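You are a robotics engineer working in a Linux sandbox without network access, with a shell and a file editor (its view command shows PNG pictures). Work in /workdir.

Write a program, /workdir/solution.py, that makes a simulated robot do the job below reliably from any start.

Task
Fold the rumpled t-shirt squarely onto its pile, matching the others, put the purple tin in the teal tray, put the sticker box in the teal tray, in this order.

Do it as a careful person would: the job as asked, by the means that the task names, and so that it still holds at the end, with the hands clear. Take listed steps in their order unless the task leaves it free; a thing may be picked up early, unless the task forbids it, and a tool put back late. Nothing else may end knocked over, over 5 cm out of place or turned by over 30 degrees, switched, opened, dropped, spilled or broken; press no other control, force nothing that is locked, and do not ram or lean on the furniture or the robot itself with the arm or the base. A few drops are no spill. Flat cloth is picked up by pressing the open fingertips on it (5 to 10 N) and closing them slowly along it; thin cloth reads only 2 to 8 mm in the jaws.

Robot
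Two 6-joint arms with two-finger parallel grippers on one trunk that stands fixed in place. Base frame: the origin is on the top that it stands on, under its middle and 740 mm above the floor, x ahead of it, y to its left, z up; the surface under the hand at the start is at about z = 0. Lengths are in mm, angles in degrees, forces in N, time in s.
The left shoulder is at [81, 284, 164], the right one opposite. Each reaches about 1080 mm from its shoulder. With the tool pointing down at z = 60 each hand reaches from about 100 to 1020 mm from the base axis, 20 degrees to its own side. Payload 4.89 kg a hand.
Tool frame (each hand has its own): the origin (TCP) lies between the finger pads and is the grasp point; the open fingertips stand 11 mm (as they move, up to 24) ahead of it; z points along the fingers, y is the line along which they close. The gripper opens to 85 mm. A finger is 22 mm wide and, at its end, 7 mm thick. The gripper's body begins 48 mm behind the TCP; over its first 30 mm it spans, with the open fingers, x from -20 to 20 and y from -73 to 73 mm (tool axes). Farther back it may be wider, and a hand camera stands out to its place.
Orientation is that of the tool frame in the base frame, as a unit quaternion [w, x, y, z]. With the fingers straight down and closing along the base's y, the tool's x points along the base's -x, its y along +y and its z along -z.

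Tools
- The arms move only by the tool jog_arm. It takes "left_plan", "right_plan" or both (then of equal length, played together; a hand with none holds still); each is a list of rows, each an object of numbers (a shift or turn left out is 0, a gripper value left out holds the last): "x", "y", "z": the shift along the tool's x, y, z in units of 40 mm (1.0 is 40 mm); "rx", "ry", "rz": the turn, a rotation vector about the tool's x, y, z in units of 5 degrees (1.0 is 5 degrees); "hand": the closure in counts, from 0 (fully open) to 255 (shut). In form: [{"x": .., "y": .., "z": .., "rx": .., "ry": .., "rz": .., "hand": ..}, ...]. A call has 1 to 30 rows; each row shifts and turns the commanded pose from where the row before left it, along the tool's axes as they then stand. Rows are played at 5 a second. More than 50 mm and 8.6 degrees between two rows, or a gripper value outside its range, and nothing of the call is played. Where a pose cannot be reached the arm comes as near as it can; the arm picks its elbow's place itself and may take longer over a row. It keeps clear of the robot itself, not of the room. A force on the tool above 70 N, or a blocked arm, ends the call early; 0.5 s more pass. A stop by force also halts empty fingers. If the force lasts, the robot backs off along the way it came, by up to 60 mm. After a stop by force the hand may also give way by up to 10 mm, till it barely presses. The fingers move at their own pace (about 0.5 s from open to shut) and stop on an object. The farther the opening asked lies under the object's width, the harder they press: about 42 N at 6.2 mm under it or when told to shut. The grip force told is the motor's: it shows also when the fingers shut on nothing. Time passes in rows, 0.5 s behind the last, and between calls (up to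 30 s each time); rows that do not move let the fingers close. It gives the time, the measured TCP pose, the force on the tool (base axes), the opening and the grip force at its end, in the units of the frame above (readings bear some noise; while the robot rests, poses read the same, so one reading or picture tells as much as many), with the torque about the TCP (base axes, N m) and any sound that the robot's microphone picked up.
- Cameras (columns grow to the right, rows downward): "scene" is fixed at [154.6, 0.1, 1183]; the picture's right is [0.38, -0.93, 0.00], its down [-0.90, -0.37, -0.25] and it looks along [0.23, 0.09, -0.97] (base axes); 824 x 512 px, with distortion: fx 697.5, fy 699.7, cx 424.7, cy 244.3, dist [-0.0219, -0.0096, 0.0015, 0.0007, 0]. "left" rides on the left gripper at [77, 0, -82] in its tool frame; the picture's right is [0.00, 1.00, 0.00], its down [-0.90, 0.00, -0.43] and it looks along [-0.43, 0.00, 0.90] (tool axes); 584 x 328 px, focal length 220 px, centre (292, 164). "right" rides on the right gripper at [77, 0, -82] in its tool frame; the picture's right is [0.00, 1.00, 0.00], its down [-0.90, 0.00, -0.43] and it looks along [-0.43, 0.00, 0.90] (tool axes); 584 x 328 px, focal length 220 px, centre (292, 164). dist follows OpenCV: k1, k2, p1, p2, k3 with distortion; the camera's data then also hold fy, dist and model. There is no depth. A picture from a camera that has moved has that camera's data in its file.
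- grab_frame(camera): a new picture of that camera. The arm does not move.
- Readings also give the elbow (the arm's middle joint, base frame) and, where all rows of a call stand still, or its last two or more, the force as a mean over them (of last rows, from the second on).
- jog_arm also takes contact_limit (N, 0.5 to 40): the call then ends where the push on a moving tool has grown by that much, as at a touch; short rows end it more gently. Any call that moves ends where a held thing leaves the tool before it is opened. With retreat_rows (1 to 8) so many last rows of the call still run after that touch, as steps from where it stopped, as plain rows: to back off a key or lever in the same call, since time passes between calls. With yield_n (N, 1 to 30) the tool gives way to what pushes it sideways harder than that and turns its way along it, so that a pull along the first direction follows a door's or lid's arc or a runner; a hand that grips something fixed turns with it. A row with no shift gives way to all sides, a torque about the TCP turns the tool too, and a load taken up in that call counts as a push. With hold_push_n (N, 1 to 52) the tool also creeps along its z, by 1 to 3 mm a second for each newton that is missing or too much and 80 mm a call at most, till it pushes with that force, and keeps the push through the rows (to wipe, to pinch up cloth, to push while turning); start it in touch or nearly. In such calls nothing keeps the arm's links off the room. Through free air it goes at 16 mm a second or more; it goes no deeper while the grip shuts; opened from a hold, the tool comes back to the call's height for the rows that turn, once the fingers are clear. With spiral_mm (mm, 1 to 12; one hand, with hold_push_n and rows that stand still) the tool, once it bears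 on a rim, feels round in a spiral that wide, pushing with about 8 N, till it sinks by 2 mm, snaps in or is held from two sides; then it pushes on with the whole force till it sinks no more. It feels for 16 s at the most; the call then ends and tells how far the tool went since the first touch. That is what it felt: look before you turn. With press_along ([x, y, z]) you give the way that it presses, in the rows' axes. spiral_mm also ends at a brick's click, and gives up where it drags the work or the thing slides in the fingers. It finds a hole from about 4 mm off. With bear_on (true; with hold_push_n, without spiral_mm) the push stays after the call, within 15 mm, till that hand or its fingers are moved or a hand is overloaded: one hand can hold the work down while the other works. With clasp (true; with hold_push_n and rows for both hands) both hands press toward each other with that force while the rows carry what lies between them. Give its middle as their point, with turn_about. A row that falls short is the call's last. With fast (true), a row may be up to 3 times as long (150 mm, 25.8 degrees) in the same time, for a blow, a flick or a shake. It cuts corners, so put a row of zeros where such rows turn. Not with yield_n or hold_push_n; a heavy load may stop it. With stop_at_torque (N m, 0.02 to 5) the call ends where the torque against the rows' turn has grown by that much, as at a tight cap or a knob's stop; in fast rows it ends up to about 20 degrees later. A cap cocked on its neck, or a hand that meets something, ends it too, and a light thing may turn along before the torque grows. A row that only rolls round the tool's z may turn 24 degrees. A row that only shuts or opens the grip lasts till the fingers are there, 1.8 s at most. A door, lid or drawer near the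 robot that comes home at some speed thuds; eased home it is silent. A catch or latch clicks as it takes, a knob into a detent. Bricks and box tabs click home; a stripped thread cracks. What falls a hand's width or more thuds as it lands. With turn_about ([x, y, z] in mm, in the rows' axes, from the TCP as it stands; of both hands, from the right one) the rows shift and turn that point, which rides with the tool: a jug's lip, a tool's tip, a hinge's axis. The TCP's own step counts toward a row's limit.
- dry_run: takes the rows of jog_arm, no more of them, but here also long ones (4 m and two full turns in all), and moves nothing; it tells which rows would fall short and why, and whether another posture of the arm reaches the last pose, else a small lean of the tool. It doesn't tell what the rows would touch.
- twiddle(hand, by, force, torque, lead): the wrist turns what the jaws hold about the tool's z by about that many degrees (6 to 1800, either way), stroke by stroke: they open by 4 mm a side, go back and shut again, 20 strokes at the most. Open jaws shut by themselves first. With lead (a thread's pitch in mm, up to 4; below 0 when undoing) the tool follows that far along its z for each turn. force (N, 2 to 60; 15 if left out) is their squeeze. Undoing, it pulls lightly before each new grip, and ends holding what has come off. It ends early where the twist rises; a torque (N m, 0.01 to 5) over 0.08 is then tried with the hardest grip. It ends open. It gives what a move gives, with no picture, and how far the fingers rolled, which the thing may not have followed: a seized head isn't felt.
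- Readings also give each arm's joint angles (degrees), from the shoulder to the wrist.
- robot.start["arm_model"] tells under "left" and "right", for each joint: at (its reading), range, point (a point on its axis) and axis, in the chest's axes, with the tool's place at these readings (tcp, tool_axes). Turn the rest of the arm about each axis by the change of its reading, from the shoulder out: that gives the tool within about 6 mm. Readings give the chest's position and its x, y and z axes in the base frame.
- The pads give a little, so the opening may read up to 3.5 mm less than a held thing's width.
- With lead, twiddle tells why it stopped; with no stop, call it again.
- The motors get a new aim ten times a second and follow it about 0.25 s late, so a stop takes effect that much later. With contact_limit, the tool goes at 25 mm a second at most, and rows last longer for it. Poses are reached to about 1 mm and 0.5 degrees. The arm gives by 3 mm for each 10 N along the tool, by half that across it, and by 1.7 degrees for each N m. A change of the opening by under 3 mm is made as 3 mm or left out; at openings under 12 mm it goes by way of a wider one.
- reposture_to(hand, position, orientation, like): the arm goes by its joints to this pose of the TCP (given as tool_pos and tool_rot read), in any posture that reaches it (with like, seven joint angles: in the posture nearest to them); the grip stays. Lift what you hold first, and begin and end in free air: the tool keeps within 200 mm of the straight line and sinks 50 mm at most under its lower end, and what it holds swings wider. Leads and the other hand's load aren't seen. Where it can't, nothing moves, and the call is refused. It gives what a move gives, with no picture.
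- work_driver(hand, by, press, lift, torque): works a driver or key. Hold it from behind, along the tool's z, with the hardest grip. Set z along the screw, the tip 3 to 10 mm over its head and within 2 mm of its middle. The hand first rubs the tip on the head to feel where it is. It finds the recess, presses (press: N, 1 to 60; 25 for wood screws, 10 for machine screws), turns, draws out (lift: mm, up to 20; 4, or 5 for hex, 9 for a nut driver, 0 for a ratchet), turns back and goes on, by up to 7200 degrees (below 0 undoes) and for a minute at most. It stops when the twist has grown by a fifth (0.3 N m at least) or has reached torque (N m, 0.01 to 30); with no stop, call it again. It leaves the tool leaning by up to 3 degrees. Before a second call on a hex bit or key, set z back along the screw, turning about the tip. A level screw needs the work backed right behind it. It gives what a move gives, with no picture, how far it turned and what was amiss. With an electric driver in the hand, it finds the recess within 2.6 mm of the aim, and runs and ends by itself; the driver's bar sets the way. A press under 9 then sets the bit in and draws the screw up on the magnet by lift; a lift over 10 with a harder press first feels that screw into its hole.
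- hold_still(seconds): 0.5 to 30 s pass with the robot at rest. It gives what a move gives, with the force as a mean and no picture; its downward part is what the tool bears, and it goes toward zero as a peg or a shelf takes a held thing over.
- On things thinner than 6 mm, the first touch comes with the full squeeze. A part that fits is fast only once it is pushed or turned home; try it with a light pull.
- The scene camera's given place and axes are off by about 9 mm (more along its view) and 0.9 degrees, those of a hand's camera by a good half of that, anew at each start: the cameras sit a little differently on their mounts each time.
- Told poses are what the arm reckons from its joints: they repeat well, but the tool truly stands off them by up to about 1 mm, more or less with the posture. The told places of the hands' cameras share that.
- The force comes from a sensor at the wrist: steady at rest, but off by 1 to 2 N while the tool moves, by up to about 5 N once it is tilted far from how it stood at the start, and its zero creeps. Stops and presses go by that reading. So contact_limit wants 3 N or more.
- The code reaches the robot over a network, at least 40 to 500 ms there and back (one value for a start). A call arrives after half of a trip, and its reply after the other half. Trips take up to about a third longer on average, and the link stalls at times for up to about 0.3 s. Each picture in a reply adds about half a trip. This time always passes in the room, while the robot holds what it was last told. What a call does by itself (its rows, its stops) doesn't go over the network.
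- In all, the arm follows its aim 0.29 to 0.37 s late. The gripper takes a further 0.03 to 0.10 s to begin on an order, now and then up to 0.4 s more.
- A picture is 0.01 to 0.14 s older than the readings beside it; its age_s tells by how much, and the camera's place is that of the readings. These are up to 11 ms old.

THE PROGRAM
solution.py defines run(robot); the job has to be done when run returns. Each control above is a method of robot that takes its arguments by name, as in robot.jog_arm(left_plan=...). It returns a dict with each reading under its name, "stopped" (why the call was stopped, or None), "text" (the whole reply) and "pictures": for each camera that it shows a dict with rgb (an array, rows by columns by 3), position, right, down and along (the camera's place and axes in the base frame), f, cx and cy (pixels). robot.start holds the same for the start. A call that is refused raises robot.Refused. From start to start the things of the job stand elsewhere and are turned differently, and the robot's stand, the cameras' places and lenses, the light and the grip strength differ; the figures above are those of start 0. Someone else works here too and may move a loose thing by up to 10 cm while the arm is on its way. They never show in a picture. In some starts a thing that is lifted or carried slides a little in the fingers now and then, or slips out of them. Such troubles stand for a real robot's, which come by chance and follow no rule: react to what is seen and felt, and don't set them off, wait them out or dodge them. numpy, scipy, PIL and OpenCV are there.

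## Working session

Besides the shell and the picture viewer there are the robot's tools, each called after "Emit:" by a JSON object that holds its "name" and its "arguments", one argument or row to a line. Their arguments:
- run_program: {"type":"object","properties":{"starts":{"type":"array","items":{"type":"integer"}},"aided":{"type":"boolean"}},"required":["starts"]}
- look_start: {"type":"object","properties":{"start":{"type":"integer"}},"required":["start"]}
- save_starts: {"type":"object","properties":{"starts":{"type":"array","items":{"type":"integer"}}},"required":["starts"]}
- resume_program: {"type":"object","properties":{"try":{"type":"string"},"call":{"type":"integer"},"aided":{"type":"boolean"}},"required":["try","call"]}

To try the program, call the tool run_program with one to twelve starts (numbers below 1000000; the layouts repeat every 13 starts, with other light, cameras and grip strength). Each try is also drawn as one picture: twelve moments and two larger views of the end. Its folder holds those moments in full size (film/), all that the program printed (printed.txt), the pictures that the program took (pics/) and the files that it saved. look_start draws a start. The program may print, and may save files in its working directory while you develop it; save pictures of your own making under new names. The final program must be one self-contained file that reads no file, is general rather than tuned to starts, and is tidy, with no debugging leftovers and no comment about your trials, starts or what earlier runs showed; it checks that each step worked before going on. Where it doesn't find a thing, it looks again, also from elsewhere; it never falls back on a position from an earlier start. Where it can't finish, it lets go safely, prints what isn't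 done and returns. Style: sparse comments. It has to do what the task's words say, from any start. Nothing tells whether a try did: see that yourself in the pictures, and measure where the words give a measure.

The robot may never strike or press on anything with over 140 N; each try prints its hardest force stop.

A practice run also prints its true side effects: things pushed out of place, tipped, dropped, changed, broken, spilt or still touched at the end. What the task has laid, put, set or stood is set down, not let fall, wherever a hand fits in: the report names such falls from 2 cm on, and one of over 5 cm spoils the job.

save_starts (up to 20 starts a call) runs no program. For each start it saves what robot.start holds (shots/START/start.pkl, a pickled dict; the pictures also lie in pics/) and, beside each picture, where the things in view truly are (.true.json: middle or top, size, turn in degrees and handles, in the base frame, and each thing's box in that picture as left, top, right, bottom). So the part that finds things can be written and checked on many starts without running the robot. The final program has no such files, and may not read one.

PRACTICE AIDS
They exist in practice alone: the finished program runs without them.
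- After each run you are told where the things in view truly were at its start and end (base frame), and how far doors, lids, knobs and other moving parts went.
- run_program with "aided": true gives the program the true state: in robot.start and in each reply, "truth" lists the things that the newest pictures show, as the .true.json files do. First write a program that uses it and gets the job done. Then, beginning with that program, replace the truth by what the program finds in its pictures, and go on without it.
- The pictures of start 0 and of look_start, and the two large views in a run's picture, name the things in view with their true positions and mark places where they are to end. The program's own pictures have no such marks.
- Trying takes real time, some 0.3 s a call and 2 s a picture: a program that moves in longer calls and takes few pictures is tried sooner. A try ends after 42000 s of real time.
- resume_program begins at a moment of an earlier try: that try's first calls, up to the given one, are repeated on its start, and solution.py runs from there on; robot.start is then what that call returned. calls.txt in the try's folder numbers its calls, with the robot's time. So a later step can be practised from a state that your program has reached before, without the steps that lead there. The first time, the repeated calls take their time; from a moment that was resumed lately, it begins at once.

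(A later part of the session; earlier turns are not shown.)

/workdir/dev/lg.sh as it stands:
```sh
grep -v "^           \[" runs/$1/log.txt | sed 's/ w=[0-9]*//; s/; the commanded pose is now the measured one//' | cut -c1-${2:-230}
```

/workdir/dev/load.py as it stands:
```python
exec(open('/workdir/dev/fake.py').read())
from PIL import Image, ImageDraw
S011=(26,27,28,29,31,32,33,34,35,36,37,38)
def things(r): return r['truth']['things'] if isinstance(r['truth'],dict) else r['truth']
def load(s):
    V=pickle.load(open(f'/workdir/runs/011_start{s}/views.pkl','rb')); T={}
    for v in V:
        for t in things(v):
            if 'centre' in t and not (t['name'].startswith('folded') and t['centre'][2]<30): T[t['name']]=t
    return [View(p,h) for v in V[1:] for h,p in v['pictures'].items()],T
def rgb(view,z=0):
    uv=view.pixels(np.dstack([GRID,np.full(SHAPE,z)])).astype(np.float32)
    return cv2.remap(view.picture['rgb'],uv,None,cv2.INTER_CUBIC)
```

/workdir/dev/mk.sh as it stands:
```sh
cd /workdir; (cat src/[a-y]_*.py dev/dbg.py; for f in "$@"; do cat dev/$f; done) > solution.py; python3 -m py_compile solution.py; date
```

```bash
cd /workdir; sh dev/lg.sh 018_start65 190 | tail -32; grep -c VETO runs/018_start65/log.txt
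```

```text
    #2 t=3.4 n=13  | l [520, 250, 430] e=[0, 0, 0] F=[0.6, -0.4, 0.0] g=85.1/0.0 | r [520, -250, 429] e=[0, 0, -1] F=[0.3, -0.2, 0.2] g=85.1/0.1  
    #6 t=7.0 n=13  | l [500, 240, 430] e=[0, 0, 0] F=[0.3, -0.3, 0.1] g=85.1/0.2 | r [500, -240, 430] e=[0, 0, 0] F=[-0.2, 0.3, 0.8] g=85.1/0.2  
    #10 t=9.2 n=6  | l [290, 250, 480] e=[0, 0, 0] F=[-0.1, 0.1, 1.5] g=85.1/0.1 | r [289, -250, 480] e=[-1, 0, 0] F=[0.2, 0.0, -0.2] g=85.1/0.0  
    #14 t=12.9 n=13  | l [520, 200, 430] e=[0, 0, 0] F=[-0.6, 0.1, 0.1] g=85.1/0.0 | r [520, -200, 430] e=[0, 0, 0] F=[0.4, 0.1, 0.0] g=85.1/0.0  
    #18 t=22.9 n=12  | l [400, 285, 469] e=[0, 0, -1] F=[0.1, 0.3, -0.3] g=30.0/0.1  
    #19 t=26.4 n=14  | r [402, -382, 340] e=[-1, 0, 0] F=[-0.6, 0.5, -0.8] g=85.1/0.1  
    #22 t=28.3 n=5  | r [402, -242, 340] e=[-1, 0, 0] F=[-0.1, -0.3, -0.5] g=85.1/0.2  
KEEP 1 pile call 23 t 28.3 
SCENE [ 264.20001221 -292.60009766] 7.125016689300537 225.01443481445312 181.85037231445312 48.0 lane -178.0 412.0 2.0 {'purple tin': array([ 602.22325581, -250.95503876]), 'sticker box': ar
    #25 t=32.7 n=14  | l [450, 161, 440] e=[0, -1, 0] F=[-0.7, 0.9, -0.3] g=85.1/0.0 | r [449, -158, 439] e=[-1, 0, -1] F=[-0.1, -0.5, 0.2] g=85.1/0.0  
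KEEP 2 shirt call 27 t 32.7 {'name': 'orange t-shirt', 'centre': [518.0, 59.0, 32.0], 'corners': [[417.0, 110.0, 4.0], [566.0, -58.0, 8.0], [616.0, 15.0, 2.0], [447.0, 159.0, 4.0]], 'top_z':
STAGE 0 heap area 28464.0 hem None up None
    #30 t=37.1 n=12  | r [430, -430, 449] e=[0, 0, -1] F=[0.1, 0.1, 0.1] g=30.3/0.1  
    #31 t=40.4 n=13  | l [521, 57, 190] e=[0, 0, 0] F=[-0.1, 0.1, 1.0] g=50.3/0.1  
    #32 t=41.7 n=3  | l [522, 56, 75] e=[1, 0, 0] F=[0.0, 1.1, 0.4] g=50.3/0.1  
    #33 t=43.6 n=1  | l [522, 56, 76] e=[1, 0, 1] F=[-0.1, 0.6, 0.2] g=7.0/17.2  
    #34 t=45.7 n=7  | l [580, 2, 320] e=[0, 0, 0] F=[0.1, 0.4, -0.4] g=7.0/18.0  
    #35 t=47.0 n=3  | l [580, 2, 320] e=[0, 0, 0] F=[0.4, 0.1, -0.5] g=7.0/17.6  
    #36 t=49.9 n=11  | l [281, 1, 38] e=[1, -1, 4] F=[3.3, 0.3, 9.6] g=6.7/17.6  
    #37 t=51.8 n=1  | l [280, 1, 39] e=[0, -1, 5] F=[0.4, -0.4, 1.3] g=30.0/0.0  
    #38 t=52.9 n=2  | l [281, 2, 119] e=[1, 0, 0] F=[0.4, 0.5, 0.1] g=30.0/0.1  
0
```

```bash
cd /workdir; sh dev/mk.sh; grep -n "^PATIENCE" solution.py
```

```text
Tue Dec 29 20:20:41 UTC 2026
18:PATIENCE = 430  # seconds to spend on the shirt
```

Emit:
{"name": "run_program", "arguments": {
  "starts": [66,67,68,69,70,71,72,73,74,75,76,77],
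  "aided": true
}}

```text
start 66: the program ran to its end; ended at 465 s after 246 calls; force stops 0; side effects: none; picture: runs/019_start66/film.png
truly, at the start (base frame, mm): orange t-shirt middle [512.0, 41.0, 32.0], its own corners (two of the hem, then the upper outer ends) [[591.0, 45.0, 1.0], [519.0, 36.0, 1.0], [463.0, 139.0, 1.0], [567.0, -36.0, 1.0]], the middle of its top edge [428.0, 63.0, 5.0], 20% lying open; purple tin middle [583.0, -261.0, 9.0], turned 79.0 degrees; tee tray top [482.0, -303.0, 4.0], turned 90.0 degrees; sticker box middle [574.0, -354.0, 10.0], turned 89.0 degrees; teal tray middle [482.0, -303.0, 11.0], turned 90.0 degrees; folded orange t-shirt middle [264.0, -269.0, 43.0], turned 81.0 degrees; folded orange t-shirt middle [267.0, -256.0, 22.0], turned 78.0 degrees; shirt board middle [266.0, -264.0, 6.0], turned 79.0 degrees; shirt basket middle [328.0, 511.0, 45.0], turned -174.0 degrees
truly, at the end (base frame, mm): orange t-shirt middle [426.0, 47.0, 5.0], its own corners (two of the hem, then the upper outer ends) [[249.0, -128.0, 21.0], [255.0, 170.0, 22.0], [525.0, 209.0, 1.0], [554.0, -167.0, 4.0]], the middle of its top edge [622.0, 66.0, 3.0], 86% lying open; purple tin middle [583.0, -261.0, 9.0], turned 79.0 degrees; tee tray top [482.0, -303.0, 4.0], turned 90.0 degrees; sticker box middle [574.0, -354.0, 10.0], turned 89.0 degrees; folded orange t-shirt middle [264.0, -269.0, 43.0], turned 81.0 degrees; folded orange t-shirt middle [267.0, -256.0, 22.0], turned 78.0 degrees; shirt board middle [266.0, -264.0, 6.0], turned 79.0 degrees; teal tray middle [482.0, -303.0, 11.0], turned 90.0 degrees; shirt basket middle [328.0, 511.0, 45.0], turned -174.0 degrees
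Not done: fold the t-shirt onto its pile; put the purple tin in the teal tray; put the sticker box in the teal tray (the shirt would not lie flat).

start 67: the program ran to its end; ended at 444 s after 216 calls; force stops 0; side effects: none; picture: runs/019_start67/film.png
truly, at the start (base frame, mm): orange t-shirt middle [518.0, 109.0, 32.0], its own corners (two of the hem, then the upper outer ends) [[439.0, 105.0, 1.0], [511.0, 114.0, 1.0], [567.0, 11.0, 1.0], [463.0, 186.0, 1.0]], the middle of its top edge [602.0, 87.0, 5.0], 20% lying open; purple tin middle [590.0, -181.0, 9.0], turned 72.0 degrees; tee tray top [480.0, -260.0, 4.0], turned 90.0 degrees; sticker box middle [581.0, -296.0, 10.0], turned 102.0 degrees; teal tray middle [480.0, -260.0, 11.0], turned 90.0 degrees; shirt basket middle [356.0, 553.0, 45.0], turned -169.0 degrees; folded orange t-shirt middle [270.0, -281.0, 43.0], turned 96.0 degrees
truly, at the end (base frame, mm): orange t-shirt middle [428.0, 58.0, 5.0], its own corners (two of the hem, then the upper outer ends) [[214.0, -96.0, 2.0], [222.0, 173.0, 17.0], [539.0, 242.0, 1.0], [553.0, -111.0, 1.0]], the middle of its top edge [620.0, 81.0, 2.0], 88% lying open; purple tin middle [590.0, -181.0, 9.0], turned 72.0 degrees; tee tray top [480.0, -260.0, 4.0], turned 90.0 degrees; sticker box middle [581.0, -296.0, 10.0], turned 102.0 degrees; folded orange t-shirt middle [270.0, -281.0, 43.0], turned 96.0 degrees; folded orange t-shirt middle [268.0, -276.0, 22.0], turned 93.0 degrees; shirt board middle [271.0, -276.0, 6.0], turned 95.0 degrees; teal tray middle [480.0, -260.0, 11.0], turned 90.0 degrees; shirt basket middle [356.0, 553.0, 45.0], turned -169.0 degrees
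Not done: fold the t-shirt onto its pile; put the purple tin in the teal tray; put the sticker box in the teal tray (the shirt would not lie flat).

start 68: the program ran to its end; ended at 407 s after 249 calls; force stops 0; side effects: none; picture: runs/019_start68/film.png
truly, at the start (base frame, mm): orange t-shirt middle [512.0, 41.0, 32.0], its own corners (two of the hem, then the upper outer ends) [[591.0, 45.0, 1.0], [519.0, 36.0, 1.0], [463.0, 139.0, 1.0], [567.0, -36.0, 1.0]], the middle of its top edge [428.0, 63.0, 5.0], 20% lying open; purple tin middle [598.0, -255.0, 9.0], turned 102.0 degrees; tee tray top [483.0, -280.0, 4.0], turned 89.0 degrees; sticker box middle [587.0, -357.0, 10.0], turned 95.0 degrees; teal tray middle [483.0, -280.0, 11.0], turned 89.0 degrees; shirt basket middle [329.0, 488.0, 45.0], turned -179.0 degrees; folded orange t-shirt middle [264.0, -226.0, 43.0], turned 86.0 degrees; folded orange t-shirt middle [266.0, -214.0, 22.0], turned 84.0 degrees
truly, at the end (base frame, mm): orange t-shirt middle [279.0, -234.0, 67.0], its own corners (two of the hem, then the upper outer ends) [[217.0, -302.0, 64.0], [218.0, -182.0, 65.0], [229.0, -193.0, 59.0], [255.0, -289.0, 70.0]], the middle of its top edge [148.0, -223.0, 54.0], 31% lying open; purple tin middle [484.0, -235.0, 13.0], turned 102.0 degrees; tee tray top [484.0, -280.0, 4.0], turned 89.0 degrees; sticker box middle [484.0, -317.0, 14.0], turned 90.0 degrees; teal tray middle [484.0, -280.0, 11.0], turned 89.0 degrees; folded orange t-shirt middle [264.0, -226.0, 43.0], turned 87.0 degrees; folded orange t-shirt middle [266.0, -214.0, 22.0], turned 84.0 degrees; shirt board middle [266.0, -221.0, 6.0], turned 85.0 degrees

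start 69: the program ran to its end; ended at 461 s after 251 calls; force stops 0; side effects: none; picture: runs/019_start69/film.png
truly, at the start (base frame, mm): orange t-shirt middle [518.0, 59.0, 32.0], its own corners (two of the hem, then the upper outer ends) [[439.0, 55.0, 1.0], [511.0, 64.0, 1.0], [567.0, -39.0, 1.0], [463.0, 136.0, 1.0]], the middle of its top edge [602.0, 37.0, 5.0], 20% lying open; purple tin middle [606.0, -232.0, 9.0], turned 83.0 degrees; tee tray top [480.0, -310.0, 4.0], turned 90.0 degrees; sticker box middle [573.0, -350.0, 10.0], turned 90.0 degrees; teal tray middle [480.0, -310.0, 11.0], turned 90.0 degrees; folded orange t-shirt middle [267.0, -251.0, 43.0], turned 96.0 degrees; folded orange t-shirt middle [265.0, -246.0, 22.0], turned 93.0 degrees; shirt board middle [268.0, -245.0, 6.0], turned 95.0 degrees; shirt basket middle [386.0, 534.0, 45.0], turned -179.0 degrees
truly, at the end (base frame, mm): orange t-shirt middle [437.0, 35.0, 6.0], its own corners (two of the hem, then the upper outer ends) [[241.0, 182.0, 2.0], [239.0, -127.0, 2.0], [550.0, -125.0, 2.0], [512.0, 228.0, 10.0]], the middle of its top edge [630.0, 34.0, 2.0], 89% lying open; purple tin middle [606.0, -232.0, 9.0], turned 83.0 degrees; tee tray top [480.0, -310.0, 4.0], turned 90.0 degrees; sticker box middle [573.0, -350.0, 10.0], turned 90.0 degrees; folded orange t-shirt middle [267.0, -251.0, 43.0], turned 96.0 degrees; folded orange t-shirt middle [265.0, -246.0, 22.0], turned 93.0 degrees; shirt board middle [268.0, -245.0, 6.0], turned 95.0 degrees; teal tray middle [480.0, -310.0, 11.0], turned 90.0 degrees; shirt basket middle [386.0, 534.0, 45.0], turned -179.0 degrees
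Not done: fold the t-shirt onto its pile; put the purple tin in the teal tray; put the sticker box in the teal tray (the shirt would not lie flat).

start 70: the program ran to its end; ended at 466 s after 252 calls; force stops 0; side effects: none; picture: runs/019_start70/film.png
truly, at the start (base frame, mm): orange t-shirt middle [518.0, 59.0, 32.0], its own corners (two of the hem, then the upper outer ends) [[439.0, 55.0, 1.0], [511.0, 64.0, 1.0], [567.0, -39.0, 1.0], [463.0, 136.0, 1.0]], the middle of its top edge [602.0, 37.0, 5.0], 20% lying open; purple tin middle [610.0, -241.0, 9.0], turned 86.0 degrees; tee tray top [474.0, -305.0, 4.0], turned 90.0 degrees; sticker box middle [587.0, -339.0, 10.0], turned 89.0 degrees; shirt basket middle [327.0, 500.0, 45.0], turned -168.0 degrees; teal tray middle [474.0, -305.0, 11.0], turned 90.0 degrees; folded orange t-shirt middle [260.0, -241.0, 43.0], turned 86.0 degrees
truly, at the end (base frame, mm): orange t-shirt middle [403.0, 73.0, 6.0], its own corners (two of the hem, then the upper outer ends) [[251.0, -82.0, 12.0], [221.0, 207.0, 18.0], [463.0, 255.0, 1.0], [516.0, -144.0, 7.0]], the middle of its top edge [594.0, 88.0, 3.0], 85% lying open; purple tin middle [610.0, -241.0, 9.0], turned 86.0 degrees; tee tray top [474.0, -305.0, 4.0], turned 90.0 degrees; sticker box middle [587.0, -339.0, 10.0], turned 89.0 degrees; folded orange t-shirt middle [260.0, -241.0, 43.0], turned 86.0 degrees; folded orange t-shirt middle [262.0, -229.0, 22.0], turned 83.0 degrees; shirt board middle [261.0, -236.0, 6.0], turned 85.0 degrees; shirt basket middle [327.0, 500.0, 45.0], turned -168.0 degrees; teal tray middle [474.0, -305.0, 11.0], turned 90.0 degrees
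Not done: fold the t-shirt onto its pile; put the purple tin in the teal tray; put the sticker box in the teal tray (the shirt would not lie flat).

start 71: the program ran to its end; ended at 460 s after 256 calls; force stops 0; side effects: none; picture: runs/019_start71/film.png
truly, at the start (base frame, mm): orange t-shirt middle [518.0, -141.0, 32.0], its own corners (two of the hem, then the upper outer ends) [[439.0, -145.0, 1.0], [511.0, -136.0, 1.0], [567.0, -239.0, 1.0], [463.0, -64.0, 1.0]], the middle of its top edge [602.0, -163.0, 5.0], 20% lying open; purple tin middle [580.0, -444.0, 9.0], turned 102.0 degrees; tee tray top [480.0, -510.0, 4.0], turned 90.0 degrees; sticker box middle [604.0, -543.0, 10.0], turned 78.0 degrees; teal tray middle [480.0, -510.0, 11.0], turned 90.0 degrees; folded orange t-shirt middle [282.0, -557.0, 43.0], turned 92.0 degrees; folded orange t-shirt middle [282.0, -550.0, 22.0], turned 90.0 degrees; shirt board middle [283.0, -552.0, 6.0], turned 91.0 degrees
truly, at the end (base frame, mm): orange t-shirt middle [405.0, -112.0, 5.0], its own corners (two of the hem, then the upper outer ends) [[250.0, -273.0, 11.0], [281.0, 32.0, 13.0], [527.0, 101.0, 7.0], [514.0, -327.0, 9.0]], the middle of its top edge [600.0, -109.0, 2.0], 85% lying open; purple tin middle [580.0, -444.0, 9.0], turned 102.0 degrees; tee tray top [480.0, -510.0, 4.0], turned 90.0 degrees; sticker box middle [604.0, -543.0, 10.0], turned 78.0 degrees; shirt basket middle [333.0, 297.0, 45.0], turned 169.0 degrees; folded orange t-shirt middle [282.0, -557.0, 43.0], turned 92.0 degrees; folded orange t-shirt middle [282.0, -550.0, 22.0], turned 90.0 degrees; shirt board middle [283.0, -552.0, 6.0], turned 91.0 degrees; teal tray middle [480.0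, -510.0, 11.0], turned 90.0 degrees
Not done: fold the t-shirt onto its pile; put the purple tin in the teal tray; put the sticker box in the teal tray (the shirt would not lie flat).

start 72: the program ran to its end; ended at 435 s after 235 calls; force stops 0; side effects: none; picture: runs/019_start72/film.png
truly, at the start (base frame, mm): orange t-shirt middle [512.0, -159.0, 32.0], its own corners (two of the hem, then the upper outer ends) [[591.0, -155.0, 1.0], [519.0, -164.0, 1.0], [463.0, -61.0, 1.0], [567.0, -236.0, 1.0]], the middle of its top edge [428.0, -137.0, 5.0], 20% lying open; purple tin middle [607.0, -439.0, 9.0], turned 81.0 degrees; tee tray top [476.0, -519.0, 4.0], turned 93.0 degrees; sticker box middle [576.0, -555.0, 10.0], turned 90.0 degrees; teal tray middle [476.0, -519.0, 11.0], turned 93.0 degrees; folded orange t-shirt middle [258.0, -566.0, 43.0], turned 84.0 degrees; folded orange t-shirt middle [260.0, -553.0, 22.0], turned 81.0 degrees
truly, at the end (base frame, mm): orange t-shirt middle [400.0, -97.0, 6.0], its own corners (two of the hem, then the upper outer ends) [[231.0, -252.0, 8.0], [247.0, 63.0, 29.0], [520.0, 72.0, 7.0], [486.0, -265.0, 1.0]], the middle of its top edge [593.0, -102.0, 2.0], 83% lying open; purple tin middle [607.0, -439.0, 9.0], turned 81.0 degrees; tee tray top [476.0, -519.0, 4.0], turned 93.0 degrees; sticker box middle [576.0, -555.0, 10.0], turned 90.0 degrees; shirt basket middle [379.0, 293.0, 45.0], turned 178.0 degrees; folded orange t-shirt middle [258.0, -566.0, 43.0], turned 84.0 degrees; folded orange t-shirt middle [260.0, -553.0, 22.0], turned 81.0 degrees; shirt board middle [259.0, -562.0, 6.0], turned 83.0 degrees; teal tray middle [476.0, -519.0, 11.0], turned 93.0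 degrees
Not done: fold the t-shirt onto its pile; put the purple tin in the teal tray; put the sticker box in the teal tray (the shirt would not lie flat).

start 73: the program ran to its end; ended at 436 s after 223 calls; force stops 0; side effects: none; picture: runs/019_start73/film.png
truly, at the start (base frame, mm): orange t-shirt middle [512.0, 91.0, 32.0], its own corners (two of the hem, then the upper outer ends) [[591.0, 95.0, 1.0], [519.0, 86.0, 1.0], [463.0, 189.0, 1.0], [567.0, 14.0, 1.0]], the middle of its top edge [428.0, 113.0, 5.0], 20% lying open; purple tin middle [576.0, -217.0, 9.0], turned 86.0 degrees; tee tray top [480.0, -260.0, 4.0], turned 90.0 degrees; sticker box middle [574.0, -305.0, 10.0], turned 83.0 degrees; teal tray middle [480.0, -260.0, 11.0], turned 90.0 degrees
truly, at the end (base frame, mm): orange t-shirt middle [397.0, -3.0, 15.0], its own corners (two of the hem, then the upper outer ends) [[214.0, 21.0, 14.0], [419.0, -28.0, 30.0], [516.0, 82.0, 1.0], [402.0, -51.0, 1.0]], the middle of its top edge [519.0, -54.0, 15.0], 37% lying open; purple tin middle [576.0, -217.0, 9.0], turned 86.0 degrees; tee tray top [461.0, -245.0, 10.0], turned 81.0 degrees; sticker box middle [574.0, -305.0, 10.0], turned 83.0 degrees; folded orange t-shirt middle [275.0, -311.0, 43.0], turned 96.0 degrees; folded orange t-shirt middle [273.0, -307.0, 22.0], turned 94.0 degrees; shirt board middle [276.0, -306.0, 6.0], turned 95.0 degrees; teal tray middle [462.0, -245.0, 17.0], turned 81.0 degrees
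Not done: fold the t-shirt onto its pile; put the purple tin in the teal tray; put the sticker box in the teal tray (the shirt would not lie flat).

start 74: the program ran to its end; ended at 435 s after 245 calls; force stops 0; side effects: none; picture: runs/019_start74/film.png
truly, at the start (base frame, mm): orange t-shirt middle [518.0, 109.0, 32.0], its own corners (two of the hem, then the upper outer ends) [[439.0, 105.0, 1.0], [511.0, 114.0, 1.0], [567.0, 11.0, 1.0], [463.0, 186.0, 1.0]], the middle of its top edge [602.0, 87.0, 5.0], 20% lying open; purple tin middle [602.0, -181.0, 9.0], turned 94.0 degrees; tee tray top [478.0, -168.0, 4.0], turned 88.0 degrees; sticker box middle [597.0, -303.0, 10.0], turned 96.0 degrees; teal tray middle [478.0, -168.0, 11.0], turned 88.0 degrees; shirt basket middle [377.0, 538.0, 45.0], turned 177.0 degrees; folded orange t-shirt middle [247.0, -180.0, 43.0], turned 73.0 degrees
truly, at the end (base frame, mm): orange t-shirt middle [442.0, 148.0, 4.0], its own corners (two of the hem, then the upper outer ends) [[249.0, 7.0, 2.0], [232.0, 297.0, 8.0], [582.0, 321.0, 13.0], [537.0, -10.0, 1.0]], the middle of its top edge [640.0, 146.0, 2.0], 92% lying open; purple tin middle [602.0, -181.0, 9.0], turned 94.0 degrees; tee tray top [478.0, -168.0, 4.0], turned 88.0 degrees; sticker box middle [597.0, -303.0, 10.0], turned 96.0 degrees; folded orange t-shirt middle [247.0, -180.0, 43.0], turned 73.0 degrees; folded orange t-shirt middle [252.0, -174.0, 22.0], turned 70.0 degrees; shirt board middle [250.0, -176.0, 6.0], turned 71.0 degrees; shirt basket middle [377.0, 538.0, 45.0], turned 177.0 degrees; teal tray middle [478.0, -168.0, 11.0], turned 88.0 degrees
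Not done: fold the t-shirt onto its pile; put the purple tin in the teal tray; put the sticker box in the teal tray (the shirt would not lie flat).

start 75: the program ran to its end; ended at 481 s after 263 calls; force stops 0; side effects: none; picture: runs/019_start75/film.png
truly, at the start (base frame, mm): orange t-shirt middle [518.0, 59.0, 32.0], its own corners (two of the hem, then the upper outer ends) [[439.0, 55.0, 1.0], [511.0, 64.0, 1.0], [567.0, -39.0, 1.0], [463.0, 136.0, 1.0]], the middle of its top edge [602.0, 37.0, 5.0], 20% lying open; purple tin middle [585.0, -228.0, 9.0], turned 91.0 degrees; tee tray top [473.0, -309.0, 4.0], turned 88.0 degrees; sticker box middle [597.0, -340.0, 10.0], turned 106.0 degrees; teal tray middle [473.0, -309.0, 11.0], turned 88.0 degrees; shirt basket middle [349.0, 489.0, 45.0], turned -164.0 degrees
truly, at the end (base frame, mm): orange t-shirt middle [395.0, 92.0, 16.0], its own corners (two of the hem, then the upper outer ends) [[336.0, 294.0, 9.0], [380.0, 85.0, 2.0], [378.0, 10.0, 7.0], [287.0, 193.0, 11.0]], the middle of its top edge [467.0, 109.0, 12.0], 31% lying open; purple tin middle [585.0, -228.0, 9.0], turned 91.0 degrees; tee tray top [473.0, -309.0, 4.0], turned 88.0 degrees; sticker box middle [597.0, -340.0, 10.0], turned 106.0 degrees; folded orange t-shirt middle [266.0, -273.0, 22.0], turned 90.0 degrees; folded orange t-shirt middle [266.0, -281.0, 43.0], turned 92.0 degrees; shirt board middle [267.0, -276.0, 6.0], turned 91.0 degrees; teal tray middle [473.0, -309.0, 11.0], turned 88.0 degrees
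Not done: fold the t-shirt onto its pile; put the purple tin in the teal tray; put the sticker box in the teal tray (the shirt would not lie flat).

start 76: the program ran to its end; ended at 455 s after 233 calls; force stops 0; side effects: none; picture: runs/019_start76/film.png
truly, at the start (base frame, mm): orange t-shirt middle [512.0, 91.0, 32.0], its own corners (two of the hem, then the upper outer ends) [[591.0, 95.0, 1.0], [519.0, 86.0, 1.0], [463.0, 189.0, 1.0], [567.0, 14.0, 1.0]], the middle of its top edge [428.0, 113.0, 5.0], 20% lying open; purple tin middle [575.0, -197.0, 9.0], turned 99.0 degrees; tee tray top [477.0, -271.0, 4.0], turned 93.0 degrees; sticker box middle [603.0, -309.0, 10.0], turned 101.0 degrees; teal tray middle [477.0, -271.0, 11.0], turned 93.0 degrees; folded orange t-shirt middle [259.0, -259.0, 43.0], turned 86.0 degrees; folded orange t-shirt middle [260.0, -247.0, 22.0], turned 84.0 degrees; shirt board middle [260.0, -254.0, 6.0], turned 85.0 degrees; shirt basket middle [337.0, 545.0, 45.0], turned -175.0 degrees
truly, at the end (base frame, mm): orange t-shirt middle [452.0, 50.0, 13.0], its own corners (two of the hem, then the upper outer ends) [[198.0, 70.0, 30.0], [427.0, 101.0, 2.0], [627.0, 90.0, 14.0], [482.0, 115.0, 12.0]], the middle of its top edge [602.0, 40.0, 16.0], 37% lying open; purple tin middle [575.0, -197.0, 9.0], turned 99.0 degrees; tee tray top [477.0, -271.0, 4.0], turned 93.0 degrees; sticker box middle [603.0, -309.0, 10.0], turned 101.0 degrees; folded orange t-shirt middle [259.0, -259.0, 43.0], turned 86.0 degrees; folded orange t-shirt middle [260.0, -247.0, 22.0], turned 84.0 degrees; shirt board middle [260.0, -254.0, 6.0], turned 85.0 degrees; teal tray middle [477.0, -271.0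, 11.0], turned 93.0 degrees
Not done: fold the t-shirt onto its pile; put the purple tin in the teal tray; put the sticker box in the teal tray (the shirt would not lie flat).

start 77: the program ran to its end; ended at 452 s after 256 calls; force stops 0; side effects: none; picture: runs/019_start77/film.png
truly, at the start (base frame, mm): orange t-shirt middle [518.0, 59.0, 32.0], its own corners (two of the hem, then the upper outer ends) [[439.0, 55.0, 1.0], [511.0, 64.0, 1.0], [567.0, -39.0, 1.0], [463.0, 136.0, 1.0]], the middle of its top edge [602.0, 37.0, 5.0], 20% lying open; purple tin middle [582.0, -223.0, 9.0], turned 88.0 degrees; tee tray top [453.0, -322.0, 4.0], turned 89.0 degrees; sticker box middle [552.0, -348.0, 10.0], turned 90.0 degrees; shirt basket middle [337.0, 531.0, 45.0], turned 178.0 degrees; teal tray middle [453.0, -322.0, 11.0], turned 89.0 degrees; folded orange t-shirt middle [236.0, -240.0, 43.0], turned 86.0 degrees
truly, at the end (base frame, mm): orange t-shirt middle [428.0, 73.0, 9.0], its own corners (two of the hem, then the upper outer ends) [[246.0, 33.0, 11.0], [255.0, 91.0, 9.0], [526.0, 99.0, 18.0], [549.0, 55.0, 19.0]], the middle of its top edge [628.0, 86.0, 3.0], 53% lying open; purple tin middle [582.0, -223.0, 9.0], turned 88.0 degrees; tee tray top [453.0, -322.0, 4.0], turned 89.0 degrees; sticker box middle [552.0, -348.0, 10.0], turned 90.0 degrees
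Not done: fold the t-shirt onto its pile; put the purple tin in the teal tray; put the sticker box in the teal tray (the shirt would not lie flat).
```

```bash
cd /workdir; python3 dev/ks.py 019 66,67,68,69,70,71 150; cp pics/v.png pics/v1.png; python3 dev/ks.py 019 72,73,74,75,76,77 150; for s in 66 67 68 69 70 71 72 73 74 75 76 77; do echo "== $s"; grep -E "STAGE|TROUBLE|RECT|spread|VETO|PILE|dry ref" runs/019_start$s/log.txt | sed 's/ area [0-9.]*//; s/hem None up None//; s/; the commanded.*//' | awk '/^STAGE/{printf "%s%s ", $3, ($4=="hem" && $5!="False" ? ($NF=="True"?"^":"_") : ""); next} {print "\n   " substr($0,1,150)}' | grep -v "^$"; echo; done
```

```text
== 66
heap drawn hung laid laid laid laid laid_ hemmed^ hemmed^ hemmed_ 
   spread [240, 44] 0.3 L 388 W 306 neck -4 full 0.99 sleeves 189 creased 0.058 slack 0.0

== 67
heap drawn hung 
   TROUBLE stopped in row 3 (left hand): the held thing left the tool
heap drawn hung laid laid^ hemmed_ 
   spread [245, 21] -0.2 L 398 W 316 neck 26 full 1.0 sleeves 163 creased 0.001 slack 0.0
hemmed_ 
   spread [214, 15] 1.4 L 414 W 296 neck 31 full 1.0 sleeves 164 creased 0.035 slack 0.3333333333333333

== 68
heap drawn hung laid^ hemmed_ 
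   spread [240, 71] 1.6 L 407 W 324 neck 17 full 1.0 sleeves 219 creased 0.117 slack 0.0
hemmed_ 
   spread [216, 78] 4.1 L 427 W 309 neck 15 full 1.0 sleeves 184 creased 0.05 slack 0.3333333333333333
   RECT [426, 46] 1.6 440 284 0.839
   RECT [422, 93] 4.9 449 181 0.91
   RECT [527, 99] 1.7 233 188 0.886
   PILE over [[far, left], [near, right]] [[6.0, 2.0], [4.0, 20.0]] bulge [6, 10] aside -2 logo 5480 [-14.88318983  -2.0781436 ] top 32.0

== 69
heap drawn hung laid drawn hung laid^ hemmed_ 
   spread [246, 57] -1.0 L 401 W 312 neck 4 full 0.997 sleeves 202 creased 0.003 slack 0.0
hemmed_ 
   spread [246, 51] -0.6 L 387 W 316 neck 0 full 1.0 sleeves 208 creased 0.001 slack 0.3333333333333333
hemmed_ 
   spread [244, 35] 1.7 L 361 W 317 neck 6 full 1.0 sleeves 200 creased 0.005 slack 0.6666666666666666
hemmed_ 
   spread [246, 44] -0.5 L 333 W 318 neck 0 full 1.0 sleeves 198 creased 0.004 slack 1.0
laid_ 

== 70
heap drawn hung laid_ hemmed_ 
   spread [230, 36] 5.8 L 421 W 296 neck 7 full 0.998 sleeves 182 creased 0.009 slack 0.0
hemmed_ 
   spread [238, 70] -1.3 L 403 W 311 neck 3 full 1.0 sleeves 185 creased 0.002 slack 0.3333333333333333
hemmed_ 
   spread [235, 63] -2.1 L 390 W 310 neck 10 full 1.0 sleeves 181 creased 0.001 slack 0.6666666666666666
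hemmed_ 
   spread [228, 78] -3.3 L 378 W 316 neck 17 full 1.0 sleeves 177 creased 0.003 slack 1.0
laid_ hemmed^ hemmed^ hemmed_ 
   spread [242, 58] 2.1 L 368 W 317 neck 14 full 1.0 sleeves 222 creased 0.015 slack 1

== 71
heap drawn hung laid laid_ hemmed^ hemmed_ 
   spread [242, -127] 4.9 L 357 W 308 neck 11 full 1.0 sleeves 231 creased 0.134 slack 0.0
hemmed_ 
   spread [228, -125] -2.1 L 357 W 292 neck 8 full 1.0 sleeves 173 creased 0.068 slack 0.3333333333333333
hemmed_ 
   spread [195, -117] -1.9 L 384 W 293 neck 16 full 1.0 sleeves 179 creased 0.07 slack 0.6666666666666666
   VETO right hand would fall short: row 21 (row 21: the arm would meet the robot's body; short by 9.0 mm and 0.0 degrees; another posture of the arm rea
laid_ hemmed^ hemmed^ 

== 72
heap drawn hung laid_ hemmed_ 
   spread [236, -86] -1.3 L 410 W 309 neck -8 full 1.0 sleeves 184 creased 0.0 slack 0.0
hemmed_ 
   spread [229, -112] 1.6 L 402 W 310 neck 4 full 1.0 sleeves 189 creased 0.022 slack 0.3333333333333333
hemmed_ 
   spread [232, -91] -1.4 L 389 W 312 neck 0 full 1.0 sleeves 189 creased 0.001 slack 0.6666666666666666
hemmed_ 
   spread [230, -88] -3.0 L 377 W 310 neck 0 full 1.0 sleeves 189 creased 0.008 slack 1.0
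laid^ hemmed_ 
   spread [243, -103] 1.6 L 397 W 316 neck -2 full 1.0 sleeves 195 creased 0.018 slack 1
hemmed_ 
   spread [238, -111] 2.2 L 380 W 308 neck 0 full 1.0 sleeves 200 creased 0.026 slack 1

== 73
heap drawn hung laid_ hemmed_ 
   spread [237, -2] 3.7 L 415 W 305 neck 1 full 1.0 sleeves 188 creased 0.0 slack 0.0
hemmed_ 
   spread [224, -12] 2.3 L 411 W 305 neck 11 full 1.0 sleeves 162 creased 0.026 slack 0.3333333333333333
hemmed_ 
   spread [225, -22] 5.1 L 413 W 291 neck 13 full 1.0 sleeves 170 creased 0.017 slack 0.6666666666666666
hemmed_ 
   spread [222, 4] 1.4 L 408 W 314 neck 9 full 1.0 sleeves 177 creased 0.012 slack 1.0
   RECT [420, -38] -0.0 426 274 0.833
   RECT [417, 6] -1.7 428 202 0.876
   TROUBLE the sides are not folded squarely
folded drawn 

== 74
heap drawn hung 
   TROUBLE stopped in row 3 (left hand): the held thing left the tool
heap drawn hung laid laid^ hemmed_ 
   spread [246, 140] 2.2 L 392 W 315 neck 0 full 1.0 sleeves 193 creased 0.007 slack 0.0
hemmed_ 
   spread [238, 128] 1.7 L 381 W 314 neck 1 full 1.0 sleeves 192 creased 0.009 slack 0.3333333333333333
hemmed_ 

== 75
heap drawn hung laid 
   TROUBLE stopped in row 3 (right hand): the held thing left the tool
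heap drawn hung laid laid_ hemmed laid 
   TROUBLE stopped in row 3 (right hand): the held thing left the tool

== 76
heap drawn hung laid laid_ hemmed^ hemmed_ 
   spread [243, 58] 2.8 L 369 W 306 neck 1 full 1.0 sleeves 206 creased 0.17 slack 0.0
hemmed_ 
   spread [209, 58] -1.5 L 380 W 309 neck 2 full 1.0 sleeves 183 creased 0.17 slack 0.3333333333333333
hemmed_ 
   spread [233, 45] 2.8 L 393 W 308 neck 6 full 1.0 sleeves 190 creased 0.024 slack 0.6666666666666666
   TROUBLE stopped in row 3 (left hand): the held thing left the tool
heap drawn 

== 77
heap drawn hung laid laid^ hemmed^ hemmed_ 
   spread [229, 72] 0.2 L 410 W 305 neck 5 full 0.993 sleeves 206 creased 0.008 slack 0.0
hemmed_ 
   spread [218, 54] -0.3 L 420 W 308 neck 29 full 1.0 sleeves 203 creased 0.018 slack 0.3333333333333333
hemmed_ 
   spread [224, 42] 6.2 L 418 W 301 neck 30 full 1.0 sleeves 203 creased 0.007 slack 0.6666666666666666
laid^ hemmed_ 
   spread [234, 62] 2.6 L 409 W 313 neck 20 full 0.98 sleeves 169 creased 0.005 slack 1.0
   RECT [428, 37] -3.6 426 280 0.836
   RECT [426, 71] 2.4 427 204 0.893
   TROUBLE the sides are not folded squarely
```

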